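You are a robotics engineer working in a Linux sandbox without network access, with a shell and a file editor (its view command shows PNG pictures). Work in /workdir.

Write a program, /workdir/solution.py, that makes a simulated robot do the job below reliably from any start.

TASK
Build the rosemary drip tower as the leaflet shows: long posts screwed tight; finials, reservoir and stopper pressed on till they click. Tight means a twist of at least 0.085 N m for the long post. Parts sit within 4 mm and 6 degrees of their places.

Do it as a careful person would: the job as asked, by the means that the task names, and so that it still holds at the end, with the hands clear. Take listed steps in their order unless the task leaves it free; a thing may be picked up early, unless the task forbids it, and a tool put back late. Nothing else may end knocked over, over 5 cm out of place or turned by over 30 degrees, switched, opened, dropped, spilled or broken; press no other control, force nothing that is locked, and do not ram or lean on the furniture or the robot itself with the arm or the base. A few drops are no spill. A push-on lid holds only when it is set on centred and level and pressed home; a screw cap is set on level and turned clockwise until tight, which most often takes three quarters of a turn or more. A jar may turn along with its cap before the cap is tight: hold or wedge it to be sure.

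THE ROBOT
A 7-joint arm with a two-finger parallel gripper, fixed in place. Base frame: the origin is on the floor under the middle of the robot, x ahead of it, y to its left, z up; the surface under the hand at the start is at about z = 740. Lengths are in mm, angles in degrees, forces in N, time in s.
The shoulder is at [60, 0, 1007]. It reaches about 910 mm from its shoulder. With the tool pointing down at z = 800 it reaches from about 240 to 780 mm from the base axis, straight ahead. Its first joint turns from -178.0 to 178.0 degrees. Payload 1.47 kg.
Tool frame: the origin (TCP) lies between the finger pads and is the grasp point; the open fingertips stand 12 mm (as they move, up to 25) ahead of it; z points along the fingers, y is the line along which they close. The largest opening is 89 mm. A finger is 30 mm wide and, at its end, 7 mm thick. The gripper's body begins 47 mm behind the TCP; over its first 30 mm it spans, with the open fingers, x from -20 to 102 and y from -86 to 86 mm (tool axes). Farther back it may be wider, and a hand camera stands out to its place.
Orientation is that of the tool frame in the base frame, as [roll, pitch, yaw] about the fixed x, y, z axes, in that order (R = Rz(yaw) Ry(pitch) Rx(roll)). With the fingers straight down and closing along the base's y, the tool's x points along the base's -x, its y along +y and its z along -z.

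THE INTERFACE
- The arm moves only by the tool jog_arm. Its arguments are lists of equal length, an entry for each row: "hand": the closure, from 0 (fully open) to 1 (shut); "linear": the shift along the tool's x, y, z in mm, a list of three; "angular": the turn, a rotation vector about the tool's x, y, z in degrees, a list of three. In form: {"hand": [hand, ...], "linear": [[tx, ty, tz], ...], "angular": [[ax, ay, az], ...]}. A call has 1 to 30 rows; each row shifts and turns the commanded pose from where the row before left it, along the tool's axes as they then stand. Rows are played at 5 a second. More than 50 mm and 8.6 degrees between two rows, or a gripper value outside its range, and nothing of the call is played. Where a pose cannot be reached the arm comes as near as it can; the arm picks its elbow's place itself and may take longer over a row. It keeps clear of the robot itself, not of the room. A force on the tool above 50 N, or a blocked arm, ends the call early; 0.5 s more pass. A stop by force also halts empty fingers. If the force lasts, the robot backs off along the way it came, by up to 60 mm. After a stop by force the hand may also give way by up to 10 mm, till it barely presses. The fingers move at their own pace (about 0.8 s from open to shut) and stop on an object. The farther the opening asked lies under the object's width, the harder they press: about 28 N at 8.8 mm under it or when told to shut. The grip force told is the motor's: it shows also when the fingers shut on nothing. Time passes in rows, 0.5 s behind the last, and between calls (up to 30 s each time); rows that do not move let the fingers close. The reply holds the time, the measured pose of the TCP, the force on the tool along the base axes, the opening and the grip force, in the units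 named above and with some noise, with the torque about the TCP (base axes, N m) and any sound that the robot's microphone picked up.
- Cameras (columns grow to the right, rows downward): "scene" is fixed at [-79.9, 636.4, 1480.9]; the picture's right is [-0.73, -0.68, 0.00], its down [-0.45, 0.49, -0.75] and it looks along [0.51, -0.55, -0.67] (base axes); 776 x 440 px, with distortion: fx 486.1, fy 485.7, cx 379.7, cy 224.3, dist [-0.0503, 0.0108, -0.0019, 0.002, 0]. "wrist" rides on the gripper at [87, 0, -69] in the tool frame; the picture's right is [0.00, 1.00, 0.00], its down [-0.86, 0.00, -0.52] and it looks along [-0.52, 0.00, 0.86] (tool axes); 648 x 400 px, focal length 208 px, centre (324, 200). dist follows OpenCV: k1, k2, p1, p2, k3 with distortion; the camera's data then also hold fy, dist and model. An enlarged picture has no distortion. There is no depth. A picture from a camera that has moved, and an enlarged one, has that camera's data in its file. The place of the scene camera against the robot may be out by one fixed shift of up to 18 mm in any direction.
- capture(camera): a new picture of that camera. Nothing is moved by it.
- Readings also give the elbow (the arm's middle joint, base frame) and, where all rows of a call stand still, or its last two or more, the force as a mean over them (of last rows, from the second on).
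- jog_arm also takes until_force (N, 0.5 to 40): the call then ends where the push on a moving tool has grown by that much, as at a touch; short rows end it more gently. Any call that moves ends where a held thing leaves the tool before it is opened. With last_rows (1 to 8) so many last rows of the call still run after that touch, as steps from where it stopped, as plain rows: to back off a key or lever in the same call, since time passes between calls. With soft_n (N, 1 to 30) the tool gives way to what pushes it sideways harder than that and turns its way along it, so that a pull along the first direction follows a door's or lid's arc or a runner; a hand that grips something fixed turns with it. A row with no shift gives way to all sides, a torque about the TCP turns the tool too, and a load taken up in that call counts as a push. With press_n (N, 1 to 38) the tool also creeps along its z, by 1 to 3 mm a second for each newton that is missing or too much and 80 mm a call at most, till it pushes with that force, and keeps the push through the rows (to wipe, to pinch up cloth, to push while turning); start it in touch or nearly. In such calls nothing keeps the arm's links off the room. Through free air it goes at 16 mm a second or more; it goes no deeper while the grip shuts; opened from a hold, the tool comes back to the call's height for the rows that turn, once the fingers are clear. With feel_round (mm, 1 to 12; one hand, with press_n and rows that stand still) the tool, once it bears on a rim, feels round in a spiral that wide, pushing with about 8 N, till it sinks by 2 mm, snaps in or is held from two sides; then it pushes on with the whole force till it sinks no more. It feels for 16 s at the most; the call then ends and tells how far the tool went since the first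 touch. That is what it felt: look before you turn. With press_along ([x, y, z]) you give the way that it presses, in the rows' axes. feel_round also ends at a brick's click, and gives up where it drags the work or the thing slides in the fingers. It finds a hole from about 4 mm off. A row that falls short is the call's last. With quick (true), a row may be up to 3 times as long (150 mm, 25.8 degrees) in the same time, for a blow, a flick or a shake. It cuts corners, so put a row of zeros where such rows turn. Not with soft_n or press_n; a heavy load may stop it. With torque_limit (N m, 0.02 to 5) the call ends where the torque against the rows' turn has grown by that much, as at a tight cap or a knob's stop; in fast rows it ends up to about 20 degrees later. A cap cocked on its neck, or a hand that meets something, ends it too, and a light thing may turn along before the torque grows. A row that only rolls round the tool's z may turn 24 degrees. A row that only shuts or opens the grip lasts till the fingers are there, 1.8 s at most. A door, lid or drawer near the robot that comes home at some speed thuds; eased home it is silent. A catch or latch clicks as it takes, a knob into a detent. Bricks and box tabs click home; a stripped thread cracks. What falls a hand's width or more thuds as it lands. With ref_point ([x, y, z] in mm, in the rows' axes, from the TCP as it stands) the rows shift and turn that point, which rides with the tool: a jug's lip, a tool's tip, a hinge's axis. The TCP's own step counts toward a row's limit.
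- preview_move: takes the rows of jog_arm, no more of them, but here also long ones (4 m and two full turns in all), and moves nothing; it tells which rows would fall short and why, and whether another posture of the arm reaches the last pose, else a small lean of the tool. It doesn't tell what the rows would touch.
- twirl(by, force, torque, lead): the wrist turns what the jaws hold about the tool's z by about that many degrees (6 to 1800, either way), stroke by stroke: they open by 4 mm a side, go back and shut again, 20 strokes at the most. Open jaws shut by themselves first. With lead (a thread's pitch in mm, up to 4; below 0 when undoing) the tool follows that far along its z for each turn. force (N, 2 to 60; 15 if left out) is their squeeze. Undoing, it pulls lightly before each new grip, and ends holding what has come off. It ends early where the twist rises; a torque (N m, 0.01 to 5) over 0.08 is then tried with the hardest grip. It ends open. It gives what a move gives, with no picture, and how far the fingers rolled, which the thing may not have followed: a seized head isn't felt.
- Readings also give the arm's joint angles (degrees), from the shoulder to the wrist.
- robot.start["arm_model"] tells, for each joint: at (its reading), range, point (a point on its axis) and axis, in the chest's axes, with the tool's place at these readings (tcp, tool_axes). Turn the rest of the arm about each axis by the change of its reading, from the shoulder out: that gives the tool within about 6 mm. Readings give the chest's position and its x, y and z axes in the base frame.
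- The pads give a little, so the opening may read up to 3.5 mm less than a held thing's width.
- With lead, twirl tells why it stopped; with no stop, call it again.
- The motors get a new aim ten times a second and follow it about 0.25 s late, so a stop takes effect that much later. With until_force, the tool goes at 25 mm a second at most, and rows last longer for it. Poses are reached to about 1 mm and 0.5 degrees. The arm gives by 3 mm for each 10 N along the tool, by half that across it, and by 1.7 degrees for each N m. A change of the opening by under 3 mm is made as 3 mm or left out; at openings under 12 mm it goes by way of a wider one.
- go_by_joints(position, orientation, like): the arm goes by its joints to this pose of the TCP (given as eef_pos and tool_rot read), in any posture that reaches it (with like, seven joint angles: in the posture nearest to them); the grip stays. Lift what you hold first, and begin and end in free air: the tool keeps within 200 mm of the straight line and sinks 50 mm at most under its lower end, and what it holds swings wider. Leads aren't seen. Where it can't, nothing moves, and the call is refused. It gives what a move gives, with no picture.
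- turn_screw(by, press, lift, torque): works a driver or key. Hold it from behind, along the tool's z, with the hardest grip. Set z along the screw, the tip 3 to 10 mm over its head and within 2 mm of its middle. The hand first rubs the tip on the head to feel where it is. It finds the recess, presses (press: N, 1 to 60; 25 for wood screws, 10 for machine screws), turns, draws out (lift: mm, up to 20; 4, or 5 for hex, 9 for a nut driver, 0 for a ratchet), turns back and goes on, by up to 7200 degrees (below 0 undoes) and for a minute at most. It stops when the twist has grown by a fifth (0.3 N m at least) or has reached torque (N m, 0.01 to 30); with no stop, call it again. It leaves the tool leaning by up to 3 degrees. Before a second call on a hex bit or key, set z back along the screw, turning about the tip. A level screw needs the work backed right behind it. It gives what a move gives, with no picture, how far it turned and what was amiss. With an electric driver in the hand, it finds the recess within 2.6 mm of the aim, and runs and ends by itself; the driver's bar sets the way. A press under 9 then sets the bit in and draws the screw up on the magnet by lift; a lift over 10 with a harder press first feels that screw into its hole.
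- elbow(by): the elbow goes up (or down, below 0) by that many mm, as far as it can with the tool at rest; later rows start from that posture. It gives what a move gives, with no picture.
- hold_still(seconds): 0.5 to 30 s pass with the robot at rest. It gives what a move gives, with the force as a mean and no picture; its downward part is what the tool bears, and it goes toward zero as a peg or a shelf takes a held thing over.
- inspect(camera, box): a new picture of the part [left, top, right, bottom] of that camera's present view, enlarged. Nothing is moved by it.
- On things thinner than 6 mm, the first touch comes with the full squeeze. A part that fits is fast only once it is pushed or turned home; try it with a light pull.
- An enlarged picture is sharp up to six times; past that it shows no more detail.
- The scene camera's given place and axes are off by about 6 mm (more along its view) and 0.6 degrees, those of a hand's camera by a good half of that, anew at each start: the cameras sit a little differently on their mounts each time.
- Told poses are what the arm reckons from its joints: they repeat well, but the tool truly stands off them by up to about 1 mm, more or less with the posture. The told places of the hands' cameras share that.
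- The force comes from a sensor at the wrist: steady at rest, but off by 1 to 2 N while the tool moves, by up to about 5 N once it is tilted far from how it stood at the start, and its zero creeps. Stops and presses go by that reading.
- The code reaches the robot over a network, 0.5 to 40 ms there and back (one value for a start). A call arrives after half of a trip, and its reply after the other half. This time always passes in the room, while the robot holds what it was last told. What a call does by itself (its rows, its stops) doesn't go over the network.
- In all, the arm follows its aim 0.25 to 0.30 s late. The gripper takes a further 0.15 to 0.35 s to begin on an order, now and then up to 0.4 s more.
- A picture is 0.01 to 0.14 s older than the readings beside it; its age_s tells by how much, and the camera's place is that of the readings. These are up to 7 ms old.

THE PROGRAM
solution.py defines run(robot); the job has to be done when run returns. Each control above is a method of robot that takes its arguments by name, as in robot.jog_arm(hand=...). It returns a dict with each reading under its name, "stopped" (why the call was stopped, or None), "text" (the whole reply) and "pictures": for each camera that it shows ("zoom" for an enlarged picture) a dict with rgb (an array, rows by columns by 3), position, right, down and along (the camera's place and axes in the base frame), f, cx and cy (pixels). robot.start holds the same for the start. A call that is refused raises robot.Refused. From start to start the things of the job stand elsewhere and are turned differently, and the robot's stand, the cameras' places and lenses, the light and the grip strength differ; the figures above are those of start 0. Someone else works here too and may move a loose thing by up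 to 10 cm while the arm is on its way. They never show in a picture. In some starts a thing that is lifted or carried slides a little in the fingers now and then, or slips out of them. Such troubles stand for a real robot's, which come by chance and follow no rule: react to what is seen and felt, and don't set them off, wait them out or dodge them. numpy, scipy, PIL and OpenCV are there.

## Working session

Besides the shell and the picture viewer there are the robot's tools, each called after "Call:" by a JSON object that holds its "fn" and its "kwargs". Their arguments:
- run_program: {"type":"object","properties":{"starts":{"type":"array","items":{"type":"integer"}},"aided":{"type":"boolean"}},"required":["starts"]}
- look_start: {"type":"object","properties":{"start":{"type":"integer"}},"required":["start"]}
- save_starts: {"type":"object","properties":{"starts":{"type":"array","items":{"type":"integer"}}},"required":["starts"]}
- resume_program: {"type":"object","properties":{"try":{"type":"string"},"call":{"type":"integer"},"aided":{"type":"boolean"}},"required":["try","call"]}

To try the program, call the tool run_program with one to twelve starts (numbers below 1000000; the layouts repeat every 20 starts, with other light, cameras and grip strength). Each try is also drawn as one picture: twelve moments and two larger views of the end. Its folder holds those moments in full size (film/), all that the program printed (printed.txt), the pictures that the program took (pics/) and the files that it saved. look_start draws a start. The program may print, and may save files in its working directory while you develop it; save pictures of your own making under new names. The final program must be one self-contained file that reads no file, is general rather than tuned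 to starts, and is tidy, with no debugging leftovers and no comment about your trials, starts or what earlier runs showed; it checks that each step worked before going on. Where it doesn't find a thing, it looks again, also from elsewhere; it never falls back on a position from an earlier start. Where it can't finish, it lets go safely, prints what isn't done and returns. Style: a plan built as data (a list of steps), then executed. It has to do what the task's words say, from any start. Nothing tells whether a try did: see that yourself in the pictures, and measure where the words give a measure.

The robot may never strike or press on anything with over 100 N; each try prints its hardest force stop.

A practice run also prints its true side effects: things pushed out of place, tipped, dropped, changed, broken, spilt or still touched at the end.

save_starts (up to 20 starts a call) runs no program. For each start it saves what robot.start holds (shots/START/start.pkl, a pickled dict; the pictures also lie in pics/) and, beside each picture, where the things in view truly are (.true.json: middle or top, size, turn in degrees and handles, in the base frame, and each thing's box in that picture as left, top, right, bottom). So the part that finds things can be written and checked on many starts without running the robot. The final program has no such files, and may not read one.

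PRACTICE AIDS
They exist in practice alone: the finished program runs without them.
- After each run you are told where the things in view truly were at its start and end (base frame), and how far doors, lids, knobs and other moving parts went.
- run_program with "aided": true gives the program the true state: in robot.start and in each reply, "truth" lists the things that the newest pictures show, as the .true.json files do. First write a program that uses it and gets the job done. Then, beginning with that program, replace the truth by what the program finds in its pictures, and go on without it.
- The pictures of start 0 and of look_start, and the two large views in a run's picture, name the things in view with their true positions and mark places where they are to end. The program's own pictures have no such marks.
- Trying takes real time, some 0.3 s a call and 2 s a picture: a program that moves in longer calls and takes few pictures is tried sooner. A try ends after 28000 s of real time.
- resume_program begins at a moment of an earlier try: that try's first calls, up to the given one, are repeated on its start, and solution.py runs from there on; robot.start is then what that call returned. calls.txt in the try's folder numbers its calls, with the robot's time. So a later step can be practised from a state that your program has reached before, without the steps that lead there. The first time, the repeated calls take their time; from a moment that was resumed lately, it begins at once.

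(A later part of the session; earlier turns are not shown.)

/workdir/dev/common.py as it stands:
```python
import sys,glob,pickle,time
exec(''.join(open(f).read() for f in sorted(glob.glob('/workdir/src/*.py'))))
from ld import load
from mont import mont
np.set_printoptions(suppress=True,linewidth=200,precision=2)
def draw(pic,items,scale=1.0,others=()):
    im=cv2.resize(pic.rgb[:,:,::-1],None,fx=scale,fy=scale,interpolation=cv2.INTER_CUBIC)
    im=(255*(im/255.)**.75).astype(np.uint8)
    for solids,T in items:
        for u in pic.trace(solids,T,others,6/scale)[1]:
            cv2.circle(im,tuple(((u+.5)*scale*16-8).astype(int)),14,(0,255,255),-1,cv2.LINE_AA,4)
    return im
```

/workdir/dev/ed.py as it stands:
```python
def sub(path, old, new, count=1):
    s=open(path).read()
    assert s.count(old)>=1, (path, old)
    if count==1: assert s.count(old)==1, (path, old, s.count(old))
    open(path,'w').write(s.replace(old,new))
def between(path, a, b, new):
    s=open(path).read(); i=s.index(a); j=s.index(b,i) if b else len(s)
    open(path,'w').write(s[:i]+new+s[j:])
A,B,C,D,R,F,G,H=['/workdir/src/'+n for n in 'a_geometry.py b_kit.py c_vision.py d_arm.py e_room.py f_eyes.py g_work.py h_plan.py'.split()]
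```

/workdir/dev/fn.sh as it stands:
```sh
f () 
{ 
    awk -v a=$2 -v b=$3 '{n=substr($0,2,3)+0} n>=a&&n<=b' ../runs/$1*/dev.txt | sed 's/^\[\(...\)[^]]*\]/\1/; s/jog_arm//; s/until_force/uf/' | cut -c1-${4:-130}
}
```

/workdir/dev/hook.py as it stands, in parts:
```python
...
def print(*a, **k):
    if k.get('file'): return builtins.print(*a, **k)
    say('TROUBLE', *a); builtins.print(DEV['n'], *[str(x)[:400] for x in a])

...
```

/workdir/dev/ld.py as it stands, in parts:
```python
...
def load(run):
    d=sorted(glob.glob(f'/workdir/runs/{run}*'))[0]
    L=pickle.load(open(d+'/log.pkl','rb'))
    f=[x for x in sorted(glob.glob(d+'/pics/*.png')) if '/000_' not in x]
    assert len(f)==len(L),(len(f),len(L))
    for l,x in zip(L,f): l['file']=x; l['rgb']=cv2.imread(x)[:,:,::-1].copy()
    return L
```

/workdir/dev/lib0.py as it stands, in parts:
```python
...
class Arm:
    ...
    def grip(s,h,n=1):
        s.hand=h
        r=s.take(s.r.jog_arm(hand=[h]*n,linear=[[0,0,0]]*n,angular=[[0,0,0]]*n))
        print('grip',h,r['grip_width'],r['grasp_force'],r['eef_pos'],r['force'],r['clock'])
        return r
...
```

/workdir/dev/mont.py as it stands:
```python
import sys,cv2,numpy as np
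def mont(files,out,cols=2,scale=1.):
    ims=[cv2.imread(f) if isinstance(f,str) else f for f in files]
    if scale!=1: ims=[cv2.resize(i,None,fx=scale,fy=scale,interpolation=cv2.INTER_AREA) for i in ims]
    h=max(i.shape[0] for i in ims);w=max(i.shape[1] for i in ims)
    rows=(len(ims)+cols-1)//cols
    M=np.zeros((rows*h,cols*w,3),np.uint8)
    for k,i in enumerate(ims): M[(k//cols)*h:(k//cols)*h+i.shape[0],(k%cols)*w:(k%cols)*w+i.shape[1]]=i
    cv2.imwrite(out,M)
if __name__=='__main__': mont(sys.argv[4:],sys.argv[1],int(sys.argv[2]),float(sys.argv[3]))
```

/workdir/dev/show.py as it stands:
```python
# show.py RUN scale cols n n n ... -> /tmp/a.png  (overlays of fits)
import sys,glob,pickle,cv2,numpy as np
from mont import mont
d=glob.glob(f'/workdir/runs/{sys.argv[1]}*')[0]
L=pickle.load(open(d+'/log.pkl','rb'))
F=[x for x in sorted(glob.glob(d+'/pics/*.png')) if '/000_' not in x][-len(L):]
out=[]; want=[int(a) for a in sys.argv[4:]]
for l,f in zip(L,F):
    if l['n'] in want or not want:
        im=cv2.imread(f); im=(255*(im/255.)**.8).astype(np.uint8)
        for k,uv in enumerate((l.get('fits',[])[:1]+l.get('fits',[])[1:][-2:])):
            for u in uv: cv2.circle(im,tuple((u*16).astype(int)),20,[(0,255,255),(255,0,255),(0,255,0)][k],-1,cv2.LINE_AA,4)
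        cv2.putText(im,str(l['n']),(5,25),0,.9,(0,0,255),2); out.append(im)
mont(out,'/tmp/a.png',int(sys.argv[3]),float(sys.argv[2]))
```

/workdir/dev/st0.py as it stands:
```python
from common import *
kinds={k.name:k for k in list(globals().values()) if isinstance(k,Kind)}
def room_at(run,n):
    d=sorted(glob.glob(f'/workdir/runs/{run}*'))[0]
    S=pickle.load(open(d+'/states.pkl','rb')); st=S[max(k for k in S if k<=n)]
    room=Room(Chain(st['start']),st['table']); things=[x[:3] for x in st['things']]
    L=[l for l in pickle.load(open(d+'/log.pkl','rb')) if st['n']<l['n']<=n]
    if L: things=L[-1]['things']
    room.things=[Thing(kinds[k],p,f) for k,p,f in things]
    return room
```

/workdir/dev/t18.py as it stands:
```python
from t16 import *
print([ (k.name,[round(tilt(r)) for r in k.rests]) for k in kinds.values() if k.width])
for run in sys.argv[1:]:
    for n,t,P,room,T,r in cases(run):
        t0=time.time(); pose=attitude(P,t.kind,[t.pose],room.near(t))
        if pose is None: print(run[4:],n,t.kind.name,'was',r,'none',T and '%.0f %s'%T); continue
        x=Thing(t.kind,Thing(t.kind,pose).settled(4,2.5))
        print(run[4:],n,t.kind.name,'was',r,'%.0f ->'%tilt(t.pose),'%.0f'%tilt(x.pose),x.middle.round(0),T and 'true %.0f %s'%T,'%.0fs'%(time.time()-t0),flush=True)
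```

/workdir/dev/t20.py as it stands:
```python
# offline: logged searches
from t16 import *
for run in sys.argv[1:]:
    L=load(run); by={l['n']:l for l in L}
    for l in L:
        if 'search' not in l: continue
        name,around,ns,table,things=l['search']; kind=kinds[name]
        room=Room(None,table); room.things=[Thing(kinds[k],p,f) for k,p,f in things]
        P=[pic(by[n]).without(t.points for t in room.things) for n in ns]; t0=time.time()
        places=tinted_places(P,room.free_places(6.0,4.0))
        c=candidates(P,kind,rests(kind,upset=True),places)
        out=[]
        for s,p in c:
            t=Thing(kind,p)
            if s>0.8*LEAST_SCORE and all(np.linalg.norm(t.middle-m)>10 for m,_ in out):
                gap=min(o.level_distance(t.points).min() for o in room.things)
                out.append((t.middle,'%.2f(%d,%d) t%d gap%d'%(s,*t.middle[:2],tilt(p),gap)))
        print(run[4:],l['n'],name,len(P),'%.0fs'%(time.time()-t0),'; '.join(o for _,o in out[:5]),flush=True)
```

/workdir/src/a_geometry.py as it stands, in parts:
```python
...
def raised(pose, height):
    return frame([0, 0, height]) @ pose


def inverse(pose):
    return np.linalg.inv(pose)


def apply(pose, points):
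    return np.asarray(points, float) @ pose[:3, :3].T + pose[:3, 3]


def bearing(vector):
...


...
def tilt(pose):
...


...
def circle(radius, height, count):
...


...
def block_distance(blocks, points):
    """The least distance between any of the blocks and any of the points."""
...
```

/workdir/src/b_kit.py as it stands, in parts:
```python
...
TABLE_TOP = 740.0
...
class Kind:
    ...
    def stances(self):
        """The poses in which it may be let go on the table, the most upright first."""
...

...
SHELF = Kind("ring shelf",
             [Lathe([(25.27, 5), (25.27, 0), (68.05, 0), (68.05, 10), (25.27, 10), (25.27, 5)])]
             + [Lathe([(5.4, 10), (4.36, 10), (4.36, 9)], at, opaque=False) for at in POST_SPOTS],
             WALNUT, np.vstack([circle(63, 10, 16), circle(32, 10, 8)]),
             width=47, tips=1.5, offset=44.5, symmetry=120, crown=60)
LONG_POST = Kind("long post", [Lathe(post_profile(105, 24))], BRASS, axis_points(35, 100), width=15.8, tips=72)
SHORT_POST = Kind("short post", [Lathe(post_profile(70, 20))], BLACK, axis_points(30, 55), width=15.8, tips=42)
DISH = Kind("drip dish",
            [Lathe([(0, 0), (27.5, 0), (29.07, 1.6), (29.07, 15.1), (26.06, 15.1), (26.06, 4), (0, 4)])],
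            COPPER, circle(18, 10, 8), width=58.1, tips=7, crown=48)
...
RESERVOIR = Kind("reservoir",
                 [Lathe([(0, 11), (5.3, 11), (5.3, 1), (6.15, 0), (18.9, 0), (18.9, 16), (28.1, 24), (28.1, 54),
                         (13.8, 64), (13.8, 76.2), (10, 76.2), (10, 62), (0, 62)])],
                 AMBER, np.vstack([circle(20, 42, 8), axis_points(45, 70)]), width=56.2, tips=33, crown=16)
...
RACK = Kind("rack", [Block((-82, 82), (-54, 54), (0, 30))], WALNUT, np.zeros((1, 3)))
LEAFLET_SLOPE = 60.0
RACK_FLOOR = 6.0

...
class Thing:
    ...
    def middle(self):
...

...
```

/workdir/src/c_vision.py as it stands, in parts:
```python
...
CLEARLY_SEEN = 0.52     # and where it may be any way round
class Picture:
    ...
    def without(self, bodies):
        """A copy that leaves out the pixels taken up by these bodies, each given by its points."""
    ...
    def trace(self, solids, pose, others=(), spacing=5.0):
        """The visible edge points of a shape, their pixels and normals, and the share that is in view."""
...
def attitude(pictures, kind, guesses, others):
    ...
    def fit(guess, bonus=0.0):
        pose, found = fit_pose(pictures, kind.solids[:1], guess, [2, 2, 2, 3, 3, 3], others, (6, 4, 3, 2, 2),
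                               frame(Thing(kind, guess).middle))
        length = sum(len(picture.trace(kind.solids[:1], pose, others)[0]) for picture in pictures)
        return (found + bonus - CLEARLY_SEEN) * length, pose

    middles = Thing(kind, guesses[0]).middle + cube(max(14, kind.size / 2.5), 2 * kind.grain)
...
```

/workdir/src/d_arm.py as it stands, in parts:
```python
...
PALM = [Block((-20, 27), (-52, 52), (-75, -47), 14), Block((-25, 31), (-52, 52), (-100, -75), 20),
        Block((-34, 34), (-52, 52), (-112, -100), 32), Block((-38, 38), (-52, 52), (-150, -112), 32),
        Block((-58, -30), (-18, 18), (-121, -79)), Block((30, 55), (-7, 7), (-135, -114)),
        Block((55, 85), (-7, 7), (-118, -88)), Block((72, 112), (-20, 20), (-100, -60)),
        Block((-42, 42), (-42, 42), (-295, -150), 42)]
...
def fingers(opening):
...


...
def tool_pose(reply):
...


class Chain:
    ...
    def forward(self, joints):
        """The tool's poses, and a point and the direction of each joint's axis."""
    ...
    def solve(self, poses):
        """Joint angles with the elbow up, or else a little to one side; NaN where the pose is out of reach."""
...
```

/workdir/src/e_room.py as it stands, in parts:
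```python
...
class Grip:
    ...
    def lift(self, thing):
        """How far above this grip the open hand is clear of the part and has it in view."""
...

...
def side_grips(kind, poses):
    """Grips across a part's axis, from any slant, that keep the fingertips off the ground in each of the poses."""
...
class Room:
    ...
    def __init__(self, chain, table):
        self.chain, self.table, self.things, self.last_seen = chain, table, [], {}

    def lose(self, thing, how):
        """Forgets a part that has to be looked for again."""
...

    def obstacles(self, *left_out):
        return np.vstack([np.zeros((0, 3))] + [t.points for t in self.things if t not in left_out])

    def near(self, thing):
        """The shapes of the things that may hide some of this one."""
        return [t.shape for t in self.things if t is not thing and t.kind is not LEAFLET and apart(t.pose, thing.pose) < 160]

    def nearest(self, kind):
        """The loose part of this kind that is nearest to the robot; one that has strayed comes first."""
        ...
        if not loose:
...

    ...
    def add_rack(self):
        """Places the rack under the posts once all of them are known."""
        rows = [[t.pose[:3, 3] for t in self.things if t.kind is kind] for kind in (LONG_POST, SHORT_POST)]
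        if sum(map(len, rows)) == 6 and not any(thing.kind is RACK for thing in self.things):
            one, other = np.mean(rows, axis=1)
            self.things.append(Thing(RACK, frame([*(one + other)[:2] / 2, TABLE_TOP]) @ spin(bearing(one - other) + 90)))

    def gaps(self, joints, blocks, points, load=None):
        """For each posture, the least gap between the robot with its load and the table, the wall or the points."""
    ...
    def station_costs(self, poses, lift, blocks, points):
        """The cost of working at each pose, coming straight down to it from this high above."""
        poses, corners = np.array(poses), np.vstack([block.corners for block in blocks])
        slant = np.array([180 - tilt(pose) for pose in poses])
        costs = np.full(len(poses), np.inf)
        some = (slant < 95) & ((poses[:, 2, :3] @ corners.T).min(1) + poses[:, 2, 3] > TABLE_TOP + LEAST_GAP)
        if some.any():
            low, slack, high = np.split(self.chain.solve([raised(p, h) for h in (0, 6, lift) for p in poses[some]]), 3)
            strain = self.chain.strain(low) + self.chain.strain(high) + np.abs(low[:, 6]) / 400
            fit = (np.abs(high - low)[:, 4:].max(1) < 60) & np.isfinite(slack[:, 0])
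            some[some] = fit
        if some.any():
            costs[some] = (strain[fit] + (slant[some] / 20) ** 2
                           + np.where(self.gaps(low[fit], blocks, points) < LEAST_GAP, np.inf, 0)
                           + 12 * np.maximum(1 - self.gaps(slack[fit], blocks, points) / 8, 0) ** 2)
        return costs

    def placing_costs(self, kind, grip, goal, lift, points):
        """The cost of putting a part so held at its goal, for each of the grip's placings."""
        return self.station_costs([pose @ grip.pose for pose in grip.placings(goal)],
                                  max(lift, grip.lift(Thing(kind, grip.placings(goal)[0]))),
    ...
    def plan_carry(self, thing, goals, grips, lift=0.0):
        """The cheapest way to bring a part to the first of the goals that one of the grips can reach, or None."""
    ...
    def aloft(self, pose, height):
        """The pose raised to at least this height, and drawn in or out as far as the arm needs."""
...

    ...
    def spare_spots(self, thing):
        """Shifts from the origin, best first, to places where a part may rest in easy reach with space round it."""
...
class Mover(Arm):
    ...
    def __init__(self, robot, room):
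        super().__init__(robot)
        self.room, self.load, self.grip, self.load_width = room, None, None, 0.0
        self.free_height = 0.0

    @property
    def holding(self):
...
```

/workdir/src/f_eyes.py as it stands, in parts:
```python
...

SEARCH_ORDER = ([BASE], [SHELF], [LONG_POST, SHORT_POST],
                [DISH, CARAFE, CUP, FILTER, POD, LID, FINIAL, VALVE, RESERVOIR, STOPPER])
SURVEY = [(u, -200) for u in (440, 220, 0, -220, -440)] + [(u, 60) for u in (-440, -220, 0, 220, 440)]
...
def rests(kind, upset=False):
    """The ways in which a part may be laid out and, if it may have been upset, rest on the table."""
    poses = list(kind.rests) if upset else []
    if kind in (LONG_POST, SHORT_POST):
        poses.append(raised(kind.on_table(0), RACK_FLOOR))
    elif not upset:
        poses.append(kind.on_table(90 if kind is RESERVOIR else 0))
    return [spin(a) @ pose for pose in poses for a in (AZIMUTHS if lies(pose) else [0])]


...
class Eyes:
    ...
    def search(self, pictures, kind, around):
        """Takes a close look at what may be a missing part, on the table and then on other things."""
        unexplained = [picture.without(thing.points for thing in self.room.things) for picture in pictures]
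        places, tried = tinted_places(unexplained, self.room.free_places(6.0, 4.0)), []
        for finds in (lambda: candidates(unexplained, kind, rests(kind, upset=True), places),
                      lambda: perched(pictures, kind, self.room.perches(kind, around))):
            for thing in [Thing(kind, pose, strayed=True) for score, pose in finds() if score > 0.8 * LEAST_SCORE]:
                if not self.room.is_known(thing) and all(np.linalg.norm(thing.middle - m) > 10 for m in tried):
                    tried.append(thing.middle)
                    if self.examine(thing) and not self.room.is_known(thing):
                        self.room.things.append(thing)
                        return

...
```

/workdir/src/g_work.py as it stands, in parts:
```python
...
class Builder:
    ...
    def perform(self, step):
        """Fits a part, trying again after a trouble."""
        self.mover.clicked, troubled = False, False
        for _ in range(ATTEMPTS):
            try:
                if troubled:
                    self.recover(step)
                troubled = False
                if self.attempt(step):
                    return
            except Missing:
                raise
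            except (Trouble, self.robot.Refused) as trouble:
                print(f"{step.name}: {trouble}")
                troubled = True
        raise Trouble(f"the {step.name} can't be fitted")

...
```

```bash
cd /workdir/dev; cat > t23.py <<'E'
from st0 import *
room=room_at('026_start11',540); th=room.nearest(RESERVOIR); print(th.middle,bearing(th.pose[:,2]))
T={n:(name,kw,text) for n,name,kw,text in pickle.load(open('/workdir/runs/026_start11/texts.pkl','rb'))}
import re
J=np.array(eval(re.search(r'joint angles: (\[.*?\])',T[540][2])[1])); start=room.chain.forward(J[None])[0][0]
spots=room.spare_spots(th)[:4]; st=RESERVOIR.stances[0]
c=room.plan_carry(th,[s@st for s in spots],side_grips(RESERVOIR,[th.pose,st]))
goal=raised(th.pose@c.grip.pose,c.grip.lift(th)); print(goal[:3,3],180-tilt(goal),room.chain.solve([goal]).round())
points,blocks=room.obstacles(),PALM+fingers(70.8)
for height in (1000,1080,1120,1200):
    way=[room.aloft(e,height) for e in (start,goal) if e[2,3]<height]+[goal]
    P=np.vstack([J,room.chain.solve(way)]); print(height,P[1:-1].round())
    if np.isnan(P).any(): continue
    for a,b in zip(P,P[1:]): print('  ',room.gaps(np.linspace(a,b,14),blocks,points).round())
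E
python3 t23.py
```

```text
[484.11 450.68 768.33] 129.89564003665436
[486.81 452.6  847.73] 33.22594220328759 [[ 56.  60.   0.  47. -25.  96. -75.]]
1000 [[ 58.  38.   0.  60. -25. 104. -77.]]
   [25. 25. 25. 25. 25. 23. 20. 20. 22. 24. 25. 25. 25. 25.]
   [25. 17.  7.  0.  2.  5.  1.  0.  0.  0.  1.  7. 14. 14.]
1080 [[ 54.   2.   0.  96.  -0.  82.  -4.]
 [ 59.  29.   0.  61. -25. 112. -80.]]
   [25. 25. 25. 25. 25. 25. 25. 25. 25. 25. 25. 25. 25. 25.]
   [25. 25. 25. 25. 25. 25. 25. 25. 25. 25. 25. 25. 25. 25.]
   [25. 25. 25. 25. 25. 25.  9.  5.  8.  0.  0.  2. 11. 14.]
1120 [[ 54.   3.   0.  88.  -0.  89.  -4.]
 [ 59.  33.   0.  48. -27. 120. -84.]]
   [25. 25. 25. 25. 25. 25. 25. 25. 25. 25. 25. 25. 25. 25.]
   [25. 25. 25. 25. 25. 25. 25. 25. 25. 25. 25. 25. 25. 25.]
   [25. 25. 25. 25. 25. 25. 25. 13. 12.  6.  3.  2. 11. 14.]
1200 [[ 54.   9.   0.  67.  -0. 104.  -4.]
 [ 62.  13.   0.  64. -27. 125. -83.]]
   [25. 25. 25. 25. 25. 25. 25. 25. 25. 25. 25. 25. 25. 25.]
   [25. 25. 25. 25. 25. 25. 25. 25. 25. 25. 25. 25. 25. 25.]
   [25. 25. 25. 25. 25. 25. 25. 25. 25.  3.  6.  0.  5. 14.]
```

```bash
cd /workdir/dev; . ./fn.sh; f 026_start15 503 552 150 | grep -v "fit \|go_by\| 1  \["; grep -h "EXAMINE\|plan res" ../runs/026_start15/dev.txt | tail -5 | cut -c1-160; python3 show.py 026_start15 0.6 3 524 526 529; f 026_start15 527 531 150 | grep "fit "
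```

```text
503    30 {'uf': 6.0} [550.8, 151.6, 780.9] F [-0.2, 0.1, 0.1] w 56.0 stopped in row 11: the force on the tool changed by as much as was asked; t  
503 short 19.9
505    6  [550.8, 151.3, 868.3] F [-0.1, 0.5, 0.1] w 64.0   
505 plan reservoir ('cost 0.0 lean 0', array([ 0.  ,  0.  , 54.68]), 'tilt 0->0')
510    11 {'uf': 8} [536.2, 155.6, 794.6] F [-0.1, 0.2, -0.1] w 70.0   
512    5  [535.8, 155.4, 863.7] F [0.0, 0.1, -1.4] w 56.0   
513 TROUBLE reservoir: the reservoir slipped from the fingers
514    2  [536.3, 155.9, 973.4] F [-0.4, -0.5, 0.2] w 0.0   
515    2 {'uf': 25} [536.1, 155.2, 993.5] F [0.0, -0.2, -0.5] w 0.0   
522 SEARCH reservoir [536. 156. 957.] 3
526 EXAMINE True 0.84 reservoir [492. 197. 768.] tilt 90 dir 120 ->  [492. 197. 768.] tilt 90 dir 120 
526 plan reservoir ('cost 19.2 lean 75', array([-8.63,  2.31, 47.61]), 'tilt 90->0')
531    11 {'uf': 8} [484.7, 204.3, 819.7] F [-0.2, -0.6, 0.1] w 70.0 stopped in row 5: the force on the tool changed by as much as was asked; th  
531 TROUBLE reservoir: the reservoir can't be reached by the fingers
532    2  [484.5, 204.0, 820.2] F [0.7, -2.4, 0.6] w 70.0   
533    2 {'uf': 25} [484.0, 204.9, 846.0] F [-0.4, 0.1, -0.1] w 70.0   
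541 SEARCH reservoir [491. 198. 768.] 3
545 EXAMINE True 0.85 reservoir [492. 197. 768.] tilt 90 dir 120 ->  [492. 197. 768.] tilt 90 dir 120 
545 plan reservoir ('cost 19.3 lean 75', array([-8.63,  2.31, 47.61]), 'tilt 90->0')
550    11 {'uf': 8} [484.3, 204.4, 820.6] F [-0.8, -0.9, 0.4] w 70.0 stopped in row 5: the force on the tool changed by as much as was asked; th  
550 TROUBLE reservoir: the reservoir can't be reached by the fingers
551    2  [484.3, 204.4, 820.7] F [-1.3, -2.5, 1.2] w 70.0   
552    2 {'uf': 25} [483.6, 204.9, 845.8] F [-0.2, -0.2, -0.2] w 70.0   
[621 1204.4   144] EXAMINE True 0.85 reservoir [492. 197. 768.] tilt 90 dir 120 ->  [491. 197. 768.] tilt 90 dir 120 
[621 1204.4   146] plan reservoir ('cost 19.5 lean 75', array([-8.63,  2.31, 47.61]), 'tilt 90->0')
[640 1241.3   154] EXAMINE True 0.85 reservoir [492. 197. 768.] tilt 90 dir 120 ->  [492. 198. 768.] tilt 90 dir 120 
[640 1241.3   157] plan reservoir ('cost 19.9 lean 75', array([-8.63,  2.31, 47.61]), 'tilt 90->0')
[657 1276.3   159] plan reservoir ('cost 0.0 lean 0', array([ 0.  ,  0.  , 54.68]), 'tilt 0->0')
529    fit fit_loose found 0.84 shift [-0.07  0.4   0.36] turn [ 0.    0.   -0.12]
```

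```bash
cd /workdir/dev; cat > t24.py <<'E'
from st0 import *
import re
room=room_at('026_start15',529); th=room.nearest(RESERVOIR)
T={n:(name,kw,text) for n,name,kw,text in pickle.load(open('/workdir/runs/026_start15/texts.pkl','rb'))}
print(T[531][2][:600])
g=lambda n,k:np.array(eval(re.search(k+r': (\[.*?\])',T[n][2])[1]))
pose=tool_pose(dict(eef_pos=g(531,'eef_pos'),tool_rot=g(531,'tool_rot'))); print('slant',180-tilt(pose),'x',pose[:3,0],'z',pose[:3,2])
for t in room.things:
    d=[block_distance([b],apply(inverse(pose),t.points)) for b in PALM+fingers(70)]
    if min(d)<20: print(t.kind.name,t.middle.round(),np.argmin(d),round(min(d),1))
E
python3 t24.py; python3 show.py 026_start15 0.55 3 524 526 529
```

```text
clock: 1037.5
eef_pos: [484.7, 204.3, 819.7]
tool_rot: [164.2, 13.7, 116.3]
force: [-0.2, -0.6, 0.1]
torque: [0.04, -0.04, 0.05]
grip_width: 70.0
grasp_force: 0.0
joint angles: [23.1, 8.1, 4.1, 138.9, -40.5, 21.8, -54.7]
elbow: [143.9, 39.9, 1290.0]
joints allow a turn about the tool's z of: [230.0, -120.0]
chest position: [0.1, 0.0, 1007.1]
chest axes: [[1.0, 0.0, 0.0], [0.0, 1.0, 0.0], [0.0, 0.0, 1.0]]
stopped in row 5: the force on the tool changed by as much as was asked; the commanded pose now lies on the row's line, as far along as the tool got
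slant 20.79735882179247 x [-0.43  0.87 -0.24] z [ 0.35 -0.08 -0.93]
long post [440. 329. 828.] 7 7.0
ring shelf [417. 378. 873.] 7 0.0
short post [440. 329. 923.] 7 10.8
reservoir [492. 197. 768.] 13 9.8
```

View /tmp/a.png

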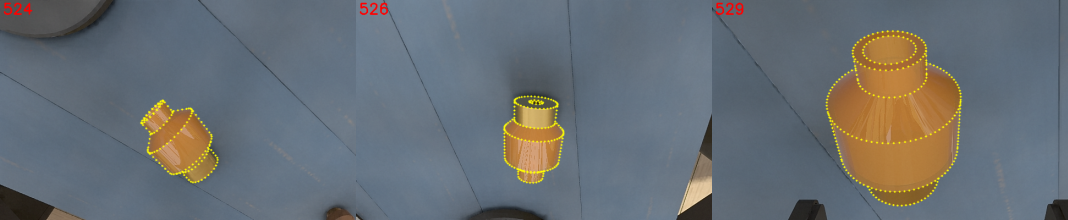

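```bash
cd /workdir/dev; python3 - <<'E'
from ed import *
sub(R,'''        self.chain, self.table, self.things, self.last_seen = chain, table, [], {}
''','''        self.chain, self.table, self.things, self.last_seen = chain, table, [], {}
        self.shunned = []   # tool poses at which there was trouble
''')
between(R,"    def obstacles(self","    def near(",'''    def obstacles(self, *left_out):
        """Points on all other things, and round the space under a fitted shelf, as the hand comes from above."""
        things = [thing for thing in self.things if thing not in left_out]
        skirts = [apply(t.pose, circle(SHELF.radius, -depth, 60))
                  for t in things if t.kind is SHELF and t.fitted for depth in range(12, 120, 12)]
        return np.vstack([np.zeros((0, 3))] + [thing.points for thing in things] + skirts)

''')
sub(R,'''                           + 12 * np.maximum(1 - self.gaps(slack[fit], blocks, points) / 8, 0) ** 2)
        return costs
''','''                           + 12 * np.maximum(1 - self.gaps(slack[fit], blocks, points) / 8, 0) ** 2)
        for pose in self.shunned:
            near = np.linalg.norm(poses[:, :2, 3] - pose[:2, 3], axis=1) < 25
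            costs += 12 * near * np.exp(-(np.linalg.norm(poses[:, :3, :3] - pose[:3, :3], axis=(1, 2)) / 0.6) ** 2)
        return costs
''')
sub(R,"        self.free_height = 0.0\n\n    @property","        self.goal, self.free_height = self.pose, 0.0\n\n    @property")
sub(R,"        self.free_height = 0.0\n        postures","        self.goal, self.free_height = goal, 0.0\n        postures")
sub(G,'''                troubled = True
''','''                self.room.shunned.append(self.mover.goal)
                troubled = True
''')
E
grep -h "EXAMINE\|plan \|TROUBLE\|SEARCH" ../runs/026_start12/dev.txt | cut -c1-170 | sed 's/^\[\(...\)[^]]*\]/\1/' | uniq -c | cut -c6-; python3 - <<'E'
import cv2,glob
a=cv2.imread('/workdir/runs/026_start12/film.png'); print(a.shape)
E
```

```text
 1  46 plan long post ('cost 5.4 lean 5', array([-0.  , -0.32, 98.3 ]), 'tilt 0->0')
 1  53 TROUBLE long post 1: the long post slipped from the fingers
 1  62 SEARCH long post [282. 668. 892.] 3
 1  62 EXAMINE False 0.00 long post [ 337. 1085.  748.] tilt 90 dir 135 ->  [ 337. 1085.  748.] tilt 90 dir 135 TRUE off 383.4 tilt 0
 1  62 EXAMINE False 0.00 long post [ 345. 1076.  748.] tilt 90 dir 135 ->  [ 345. 1076.  748.] tilt 90 dir 135 TRUE off 377.6 tilt 0
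 1  62 EXAMINE False 0.00 long post [ 359. 1063.  748.] tilt 90 dir -45 ->  [ 359. 1063.  748.] tilt 90 dir -45 TRUE off 372.1 tilt 0
 1  62 EXAMINE False 0.00 long post [ 327. 1095.  748.] tilt 90 dir 135 ->  [ 327. 1095.  748.] tilt 90 dir 135 TRUE off 388.3 tilt 0
 1  66 EXAMINE True 0.71 long post [184. 658. 756.] tilt 96 dir 143 ->  [201. 661. 741.] tilt 163 dir 171 TRUE off 50.4 tilt 0
 2  66 plan long post None
 2  66 plan short post None
 1  66 plan short post ('cost 0.2 lean 5', array([-0.  , -0.32, 68.3 ]), 'tilt 0->0')
 2  84 plan long post None
 2  84 plan short post None
 1  84 plan short post ('cost 0.1 lean 0', array([ 0.  ,  0.  , 67.09]), 'tilt 0->0')
 2 102 plan long post None
 2 102 plan short post None
 1 102 plan long post ('cost 0.6 lean 10', array([-0.  , -0.66, 99.31]), 'tilt 0->0')
 2 119 plan long post None
 2 119 plan short post None
 1 119 plan carafe ('cost 0.0 lean 0', array([ 0.  ,  0.  , 80.83]), 'tilt 0->0')
 2 137 plan long post None
 2 137 plan short post None
 1 137 plan long post ('cost 1.5 lean 17', array([ -0.32,  -1.2 , 100.38]), 'tilt 0->0')
 2 155 plan long post None
 2 155 plan short post None
 1 155 TROUBLE FAILED the long post can't be taken where it lies
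(1000, 1280, 3)
```

```bash
cd /workdir/dev; . ./fn.sh; f 026_start12 48 55 120 | grep -v "fit "; python3 show.py 026_start12 0.6 3 57 59 62 64 66; python3 - <<'E'
import pickle
L=pickle.load(open('/workdir/runs/026_start12/log.pkl','rb'))
for l in L:
    if l['n'] in (57,59,62,64,66): print(l['n'],[(x['centre'],x['tilt']) for x in l['truth'] if 'long' in x['name']])
E
```

```text
 48   go_by_joints 0  [282.0, 667.5, 927.6] F [0.1, 0.0, 0.1] w 30.4   [ 69  49   4  52  -1  74 -18]
 50    1  [282.0, 667.1, 912.4] F [-0.1, 0.1, 0.2] w 30.4   
 51    14 {'uf': 8} [282.4, 667.3, 844.3] F [-0.1, -0.2, 0.3] w 30.4   
 52    1  [282.5, 667.4, 845.4] F [-0.1, -0.1, 0.5] w 15.9   
 53    6  [282.2, 667.4, 926.1] F [-0.1, -0.3, 0.0] w 0.0 stopped in row 6: the held thing left the tool; the commanded 
 53 TROUBLE long post 1: the long post slipped from the fingers
 54    2  [282.1, 667.5, 926.4] F [0.0, -0.3, 0.2] w 0.0   
 55    2 {'uf': 25} [282.4, 667.3, 946.0] F [-0.1, 0.1, 0.1] w 0.0   
62 [([197.0, 734.0, 810.0], 0), ([240.0, 701.0, 810.0], 0)]
64 [([197.0, 734.0, 810.0], 0), ([240.0, 701.0, 810.0], 0)]
66 [([197.0, 734.0, 810.0], 0), ([240.0, 701.0, 810.0], 0)]
```

View /tmp/a.png

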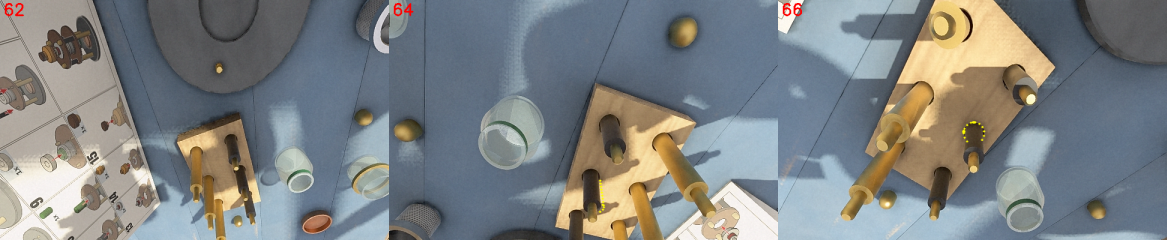

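```bash
cd /workdir/dev; python3 - <<'E'
from ed import *
sub(C,'''        length = sum(len(picture.trace(kind.solids[:1], pose, others)[0]) for picture in pictures)
        return (found + bonus - CLEARLY_SEEN) * length, pose
''','''        traces = [picture.trace(kind.solids[:1], pose, others) for picture in pictures]
        possible = max(share for *_, share in traces) > 0.3 and apply(pose, kind.surface)[:, 2].min() > TABLE_TOP - 5
        return possible * (found + bonus - CLEARLY_SEEN) * sum(len(points) for points, *_ in traces), pose
''')
sub(F,'''        unexplained = [picture.without(thing.points for thing in self.room.things) for picture in pictures]
''','''        known = [thing.points for thing in self.room.things if not (thing.kind is RACK and kind in POSTS)]
        unexplained = [picture.without(known) for picture in pictures]
''')
sub(F,"    if kind in (LONG_POST, SHORT_POST):\n","    if kind in POSTS:\n")
sub(F,"[SHELF], [LONG_POST, SHORT_POST],\n                [DISH","[SHELF], POSTS, [DISH")
sub(R,"for kind in (LONG_POST, SHORT_POST)]","for kind in POSTS]")
sub(B,"LEAFLET_SLOPE = 60.0\n","POSTS = LONG_POST, SHORT_POST\nLEAFLET_SLOPE = 60.0\n")
E
sed -i 's/without(t.points for t in room.things)/without(t.points for t in room.things if not(t.kind is RACK and kind in POSTS))/' t20.py; python3 t20.py 026_start12 026_start16 026_start15 026_start7 026_start18| cut -c1-170; python3 t18.py 026_start12 | tail -n +2
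```

```text
start12 62 long post 3 4s 0.50(282,668) t0 gap-32; 0.30(212,637) t89 gap-30; 0.30(185,660) t89 gap-28; 0.29(191,653) t89 gap-27
start16 123 long post 3 3s 0.44(310,623) t89 gap-24; 0.44(290,635) t89 gap-26; 0.43(340,602) t0 gap-16; 0.42(252,650) t89 gap-21; 0.42(285,629) t0 gap-16
start16 246 steel filter 3 5s 0.76(3,708) t0 gap189; 0.34(-30,726) t84 gap224
start15 349 finial 3 0s 0.69(479,249) t0 gap51
start15 522 reservoir 3 4s 0.56(491,196) t89 gap73; 0.37(492,197) t0 gap84
start15 541 reservoir 3 4s 0.57(492,197) t89 gap73; 0.33(496,189) t0 gap93
start15 560 reservoir 3 4s 0.55(492,197) t89 gap73; 0.34(491,195) t180 gap86
start15 579 reservoir 3 4s 0.54(491,196) t89 gap73; 0.33(491,195) t180 gap86
start15 598 reservoir 3 3s 0.56(491,197) t89 gap73; 0.32(491,198) t180 gap83
start15 617 reservoir 3 3s 0.55(492,197) t89 gap73; 0.33(492,195) t180 gap86
start15 636 reservoir 3 3s 0.56(492,197) t89 gap73; 0.32(491,195) t180 gap86
start7 139 drip dish 3 3s 0.70(452,287) t180 gap-5
start7 210 drip dish 3 3s 0.83(472,215) t180 gap36
start18 378 ring shelf 3 1s 0.80(847,83) t0 gap148; 0.29(856,77) t0 gap157; 0.27(845,69) t0 gap145
start12 62 long post was False 90 -> 90 [ 327. 1095.  748.] true 388 0 10s
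start12 66 long post was True none 50 0
```

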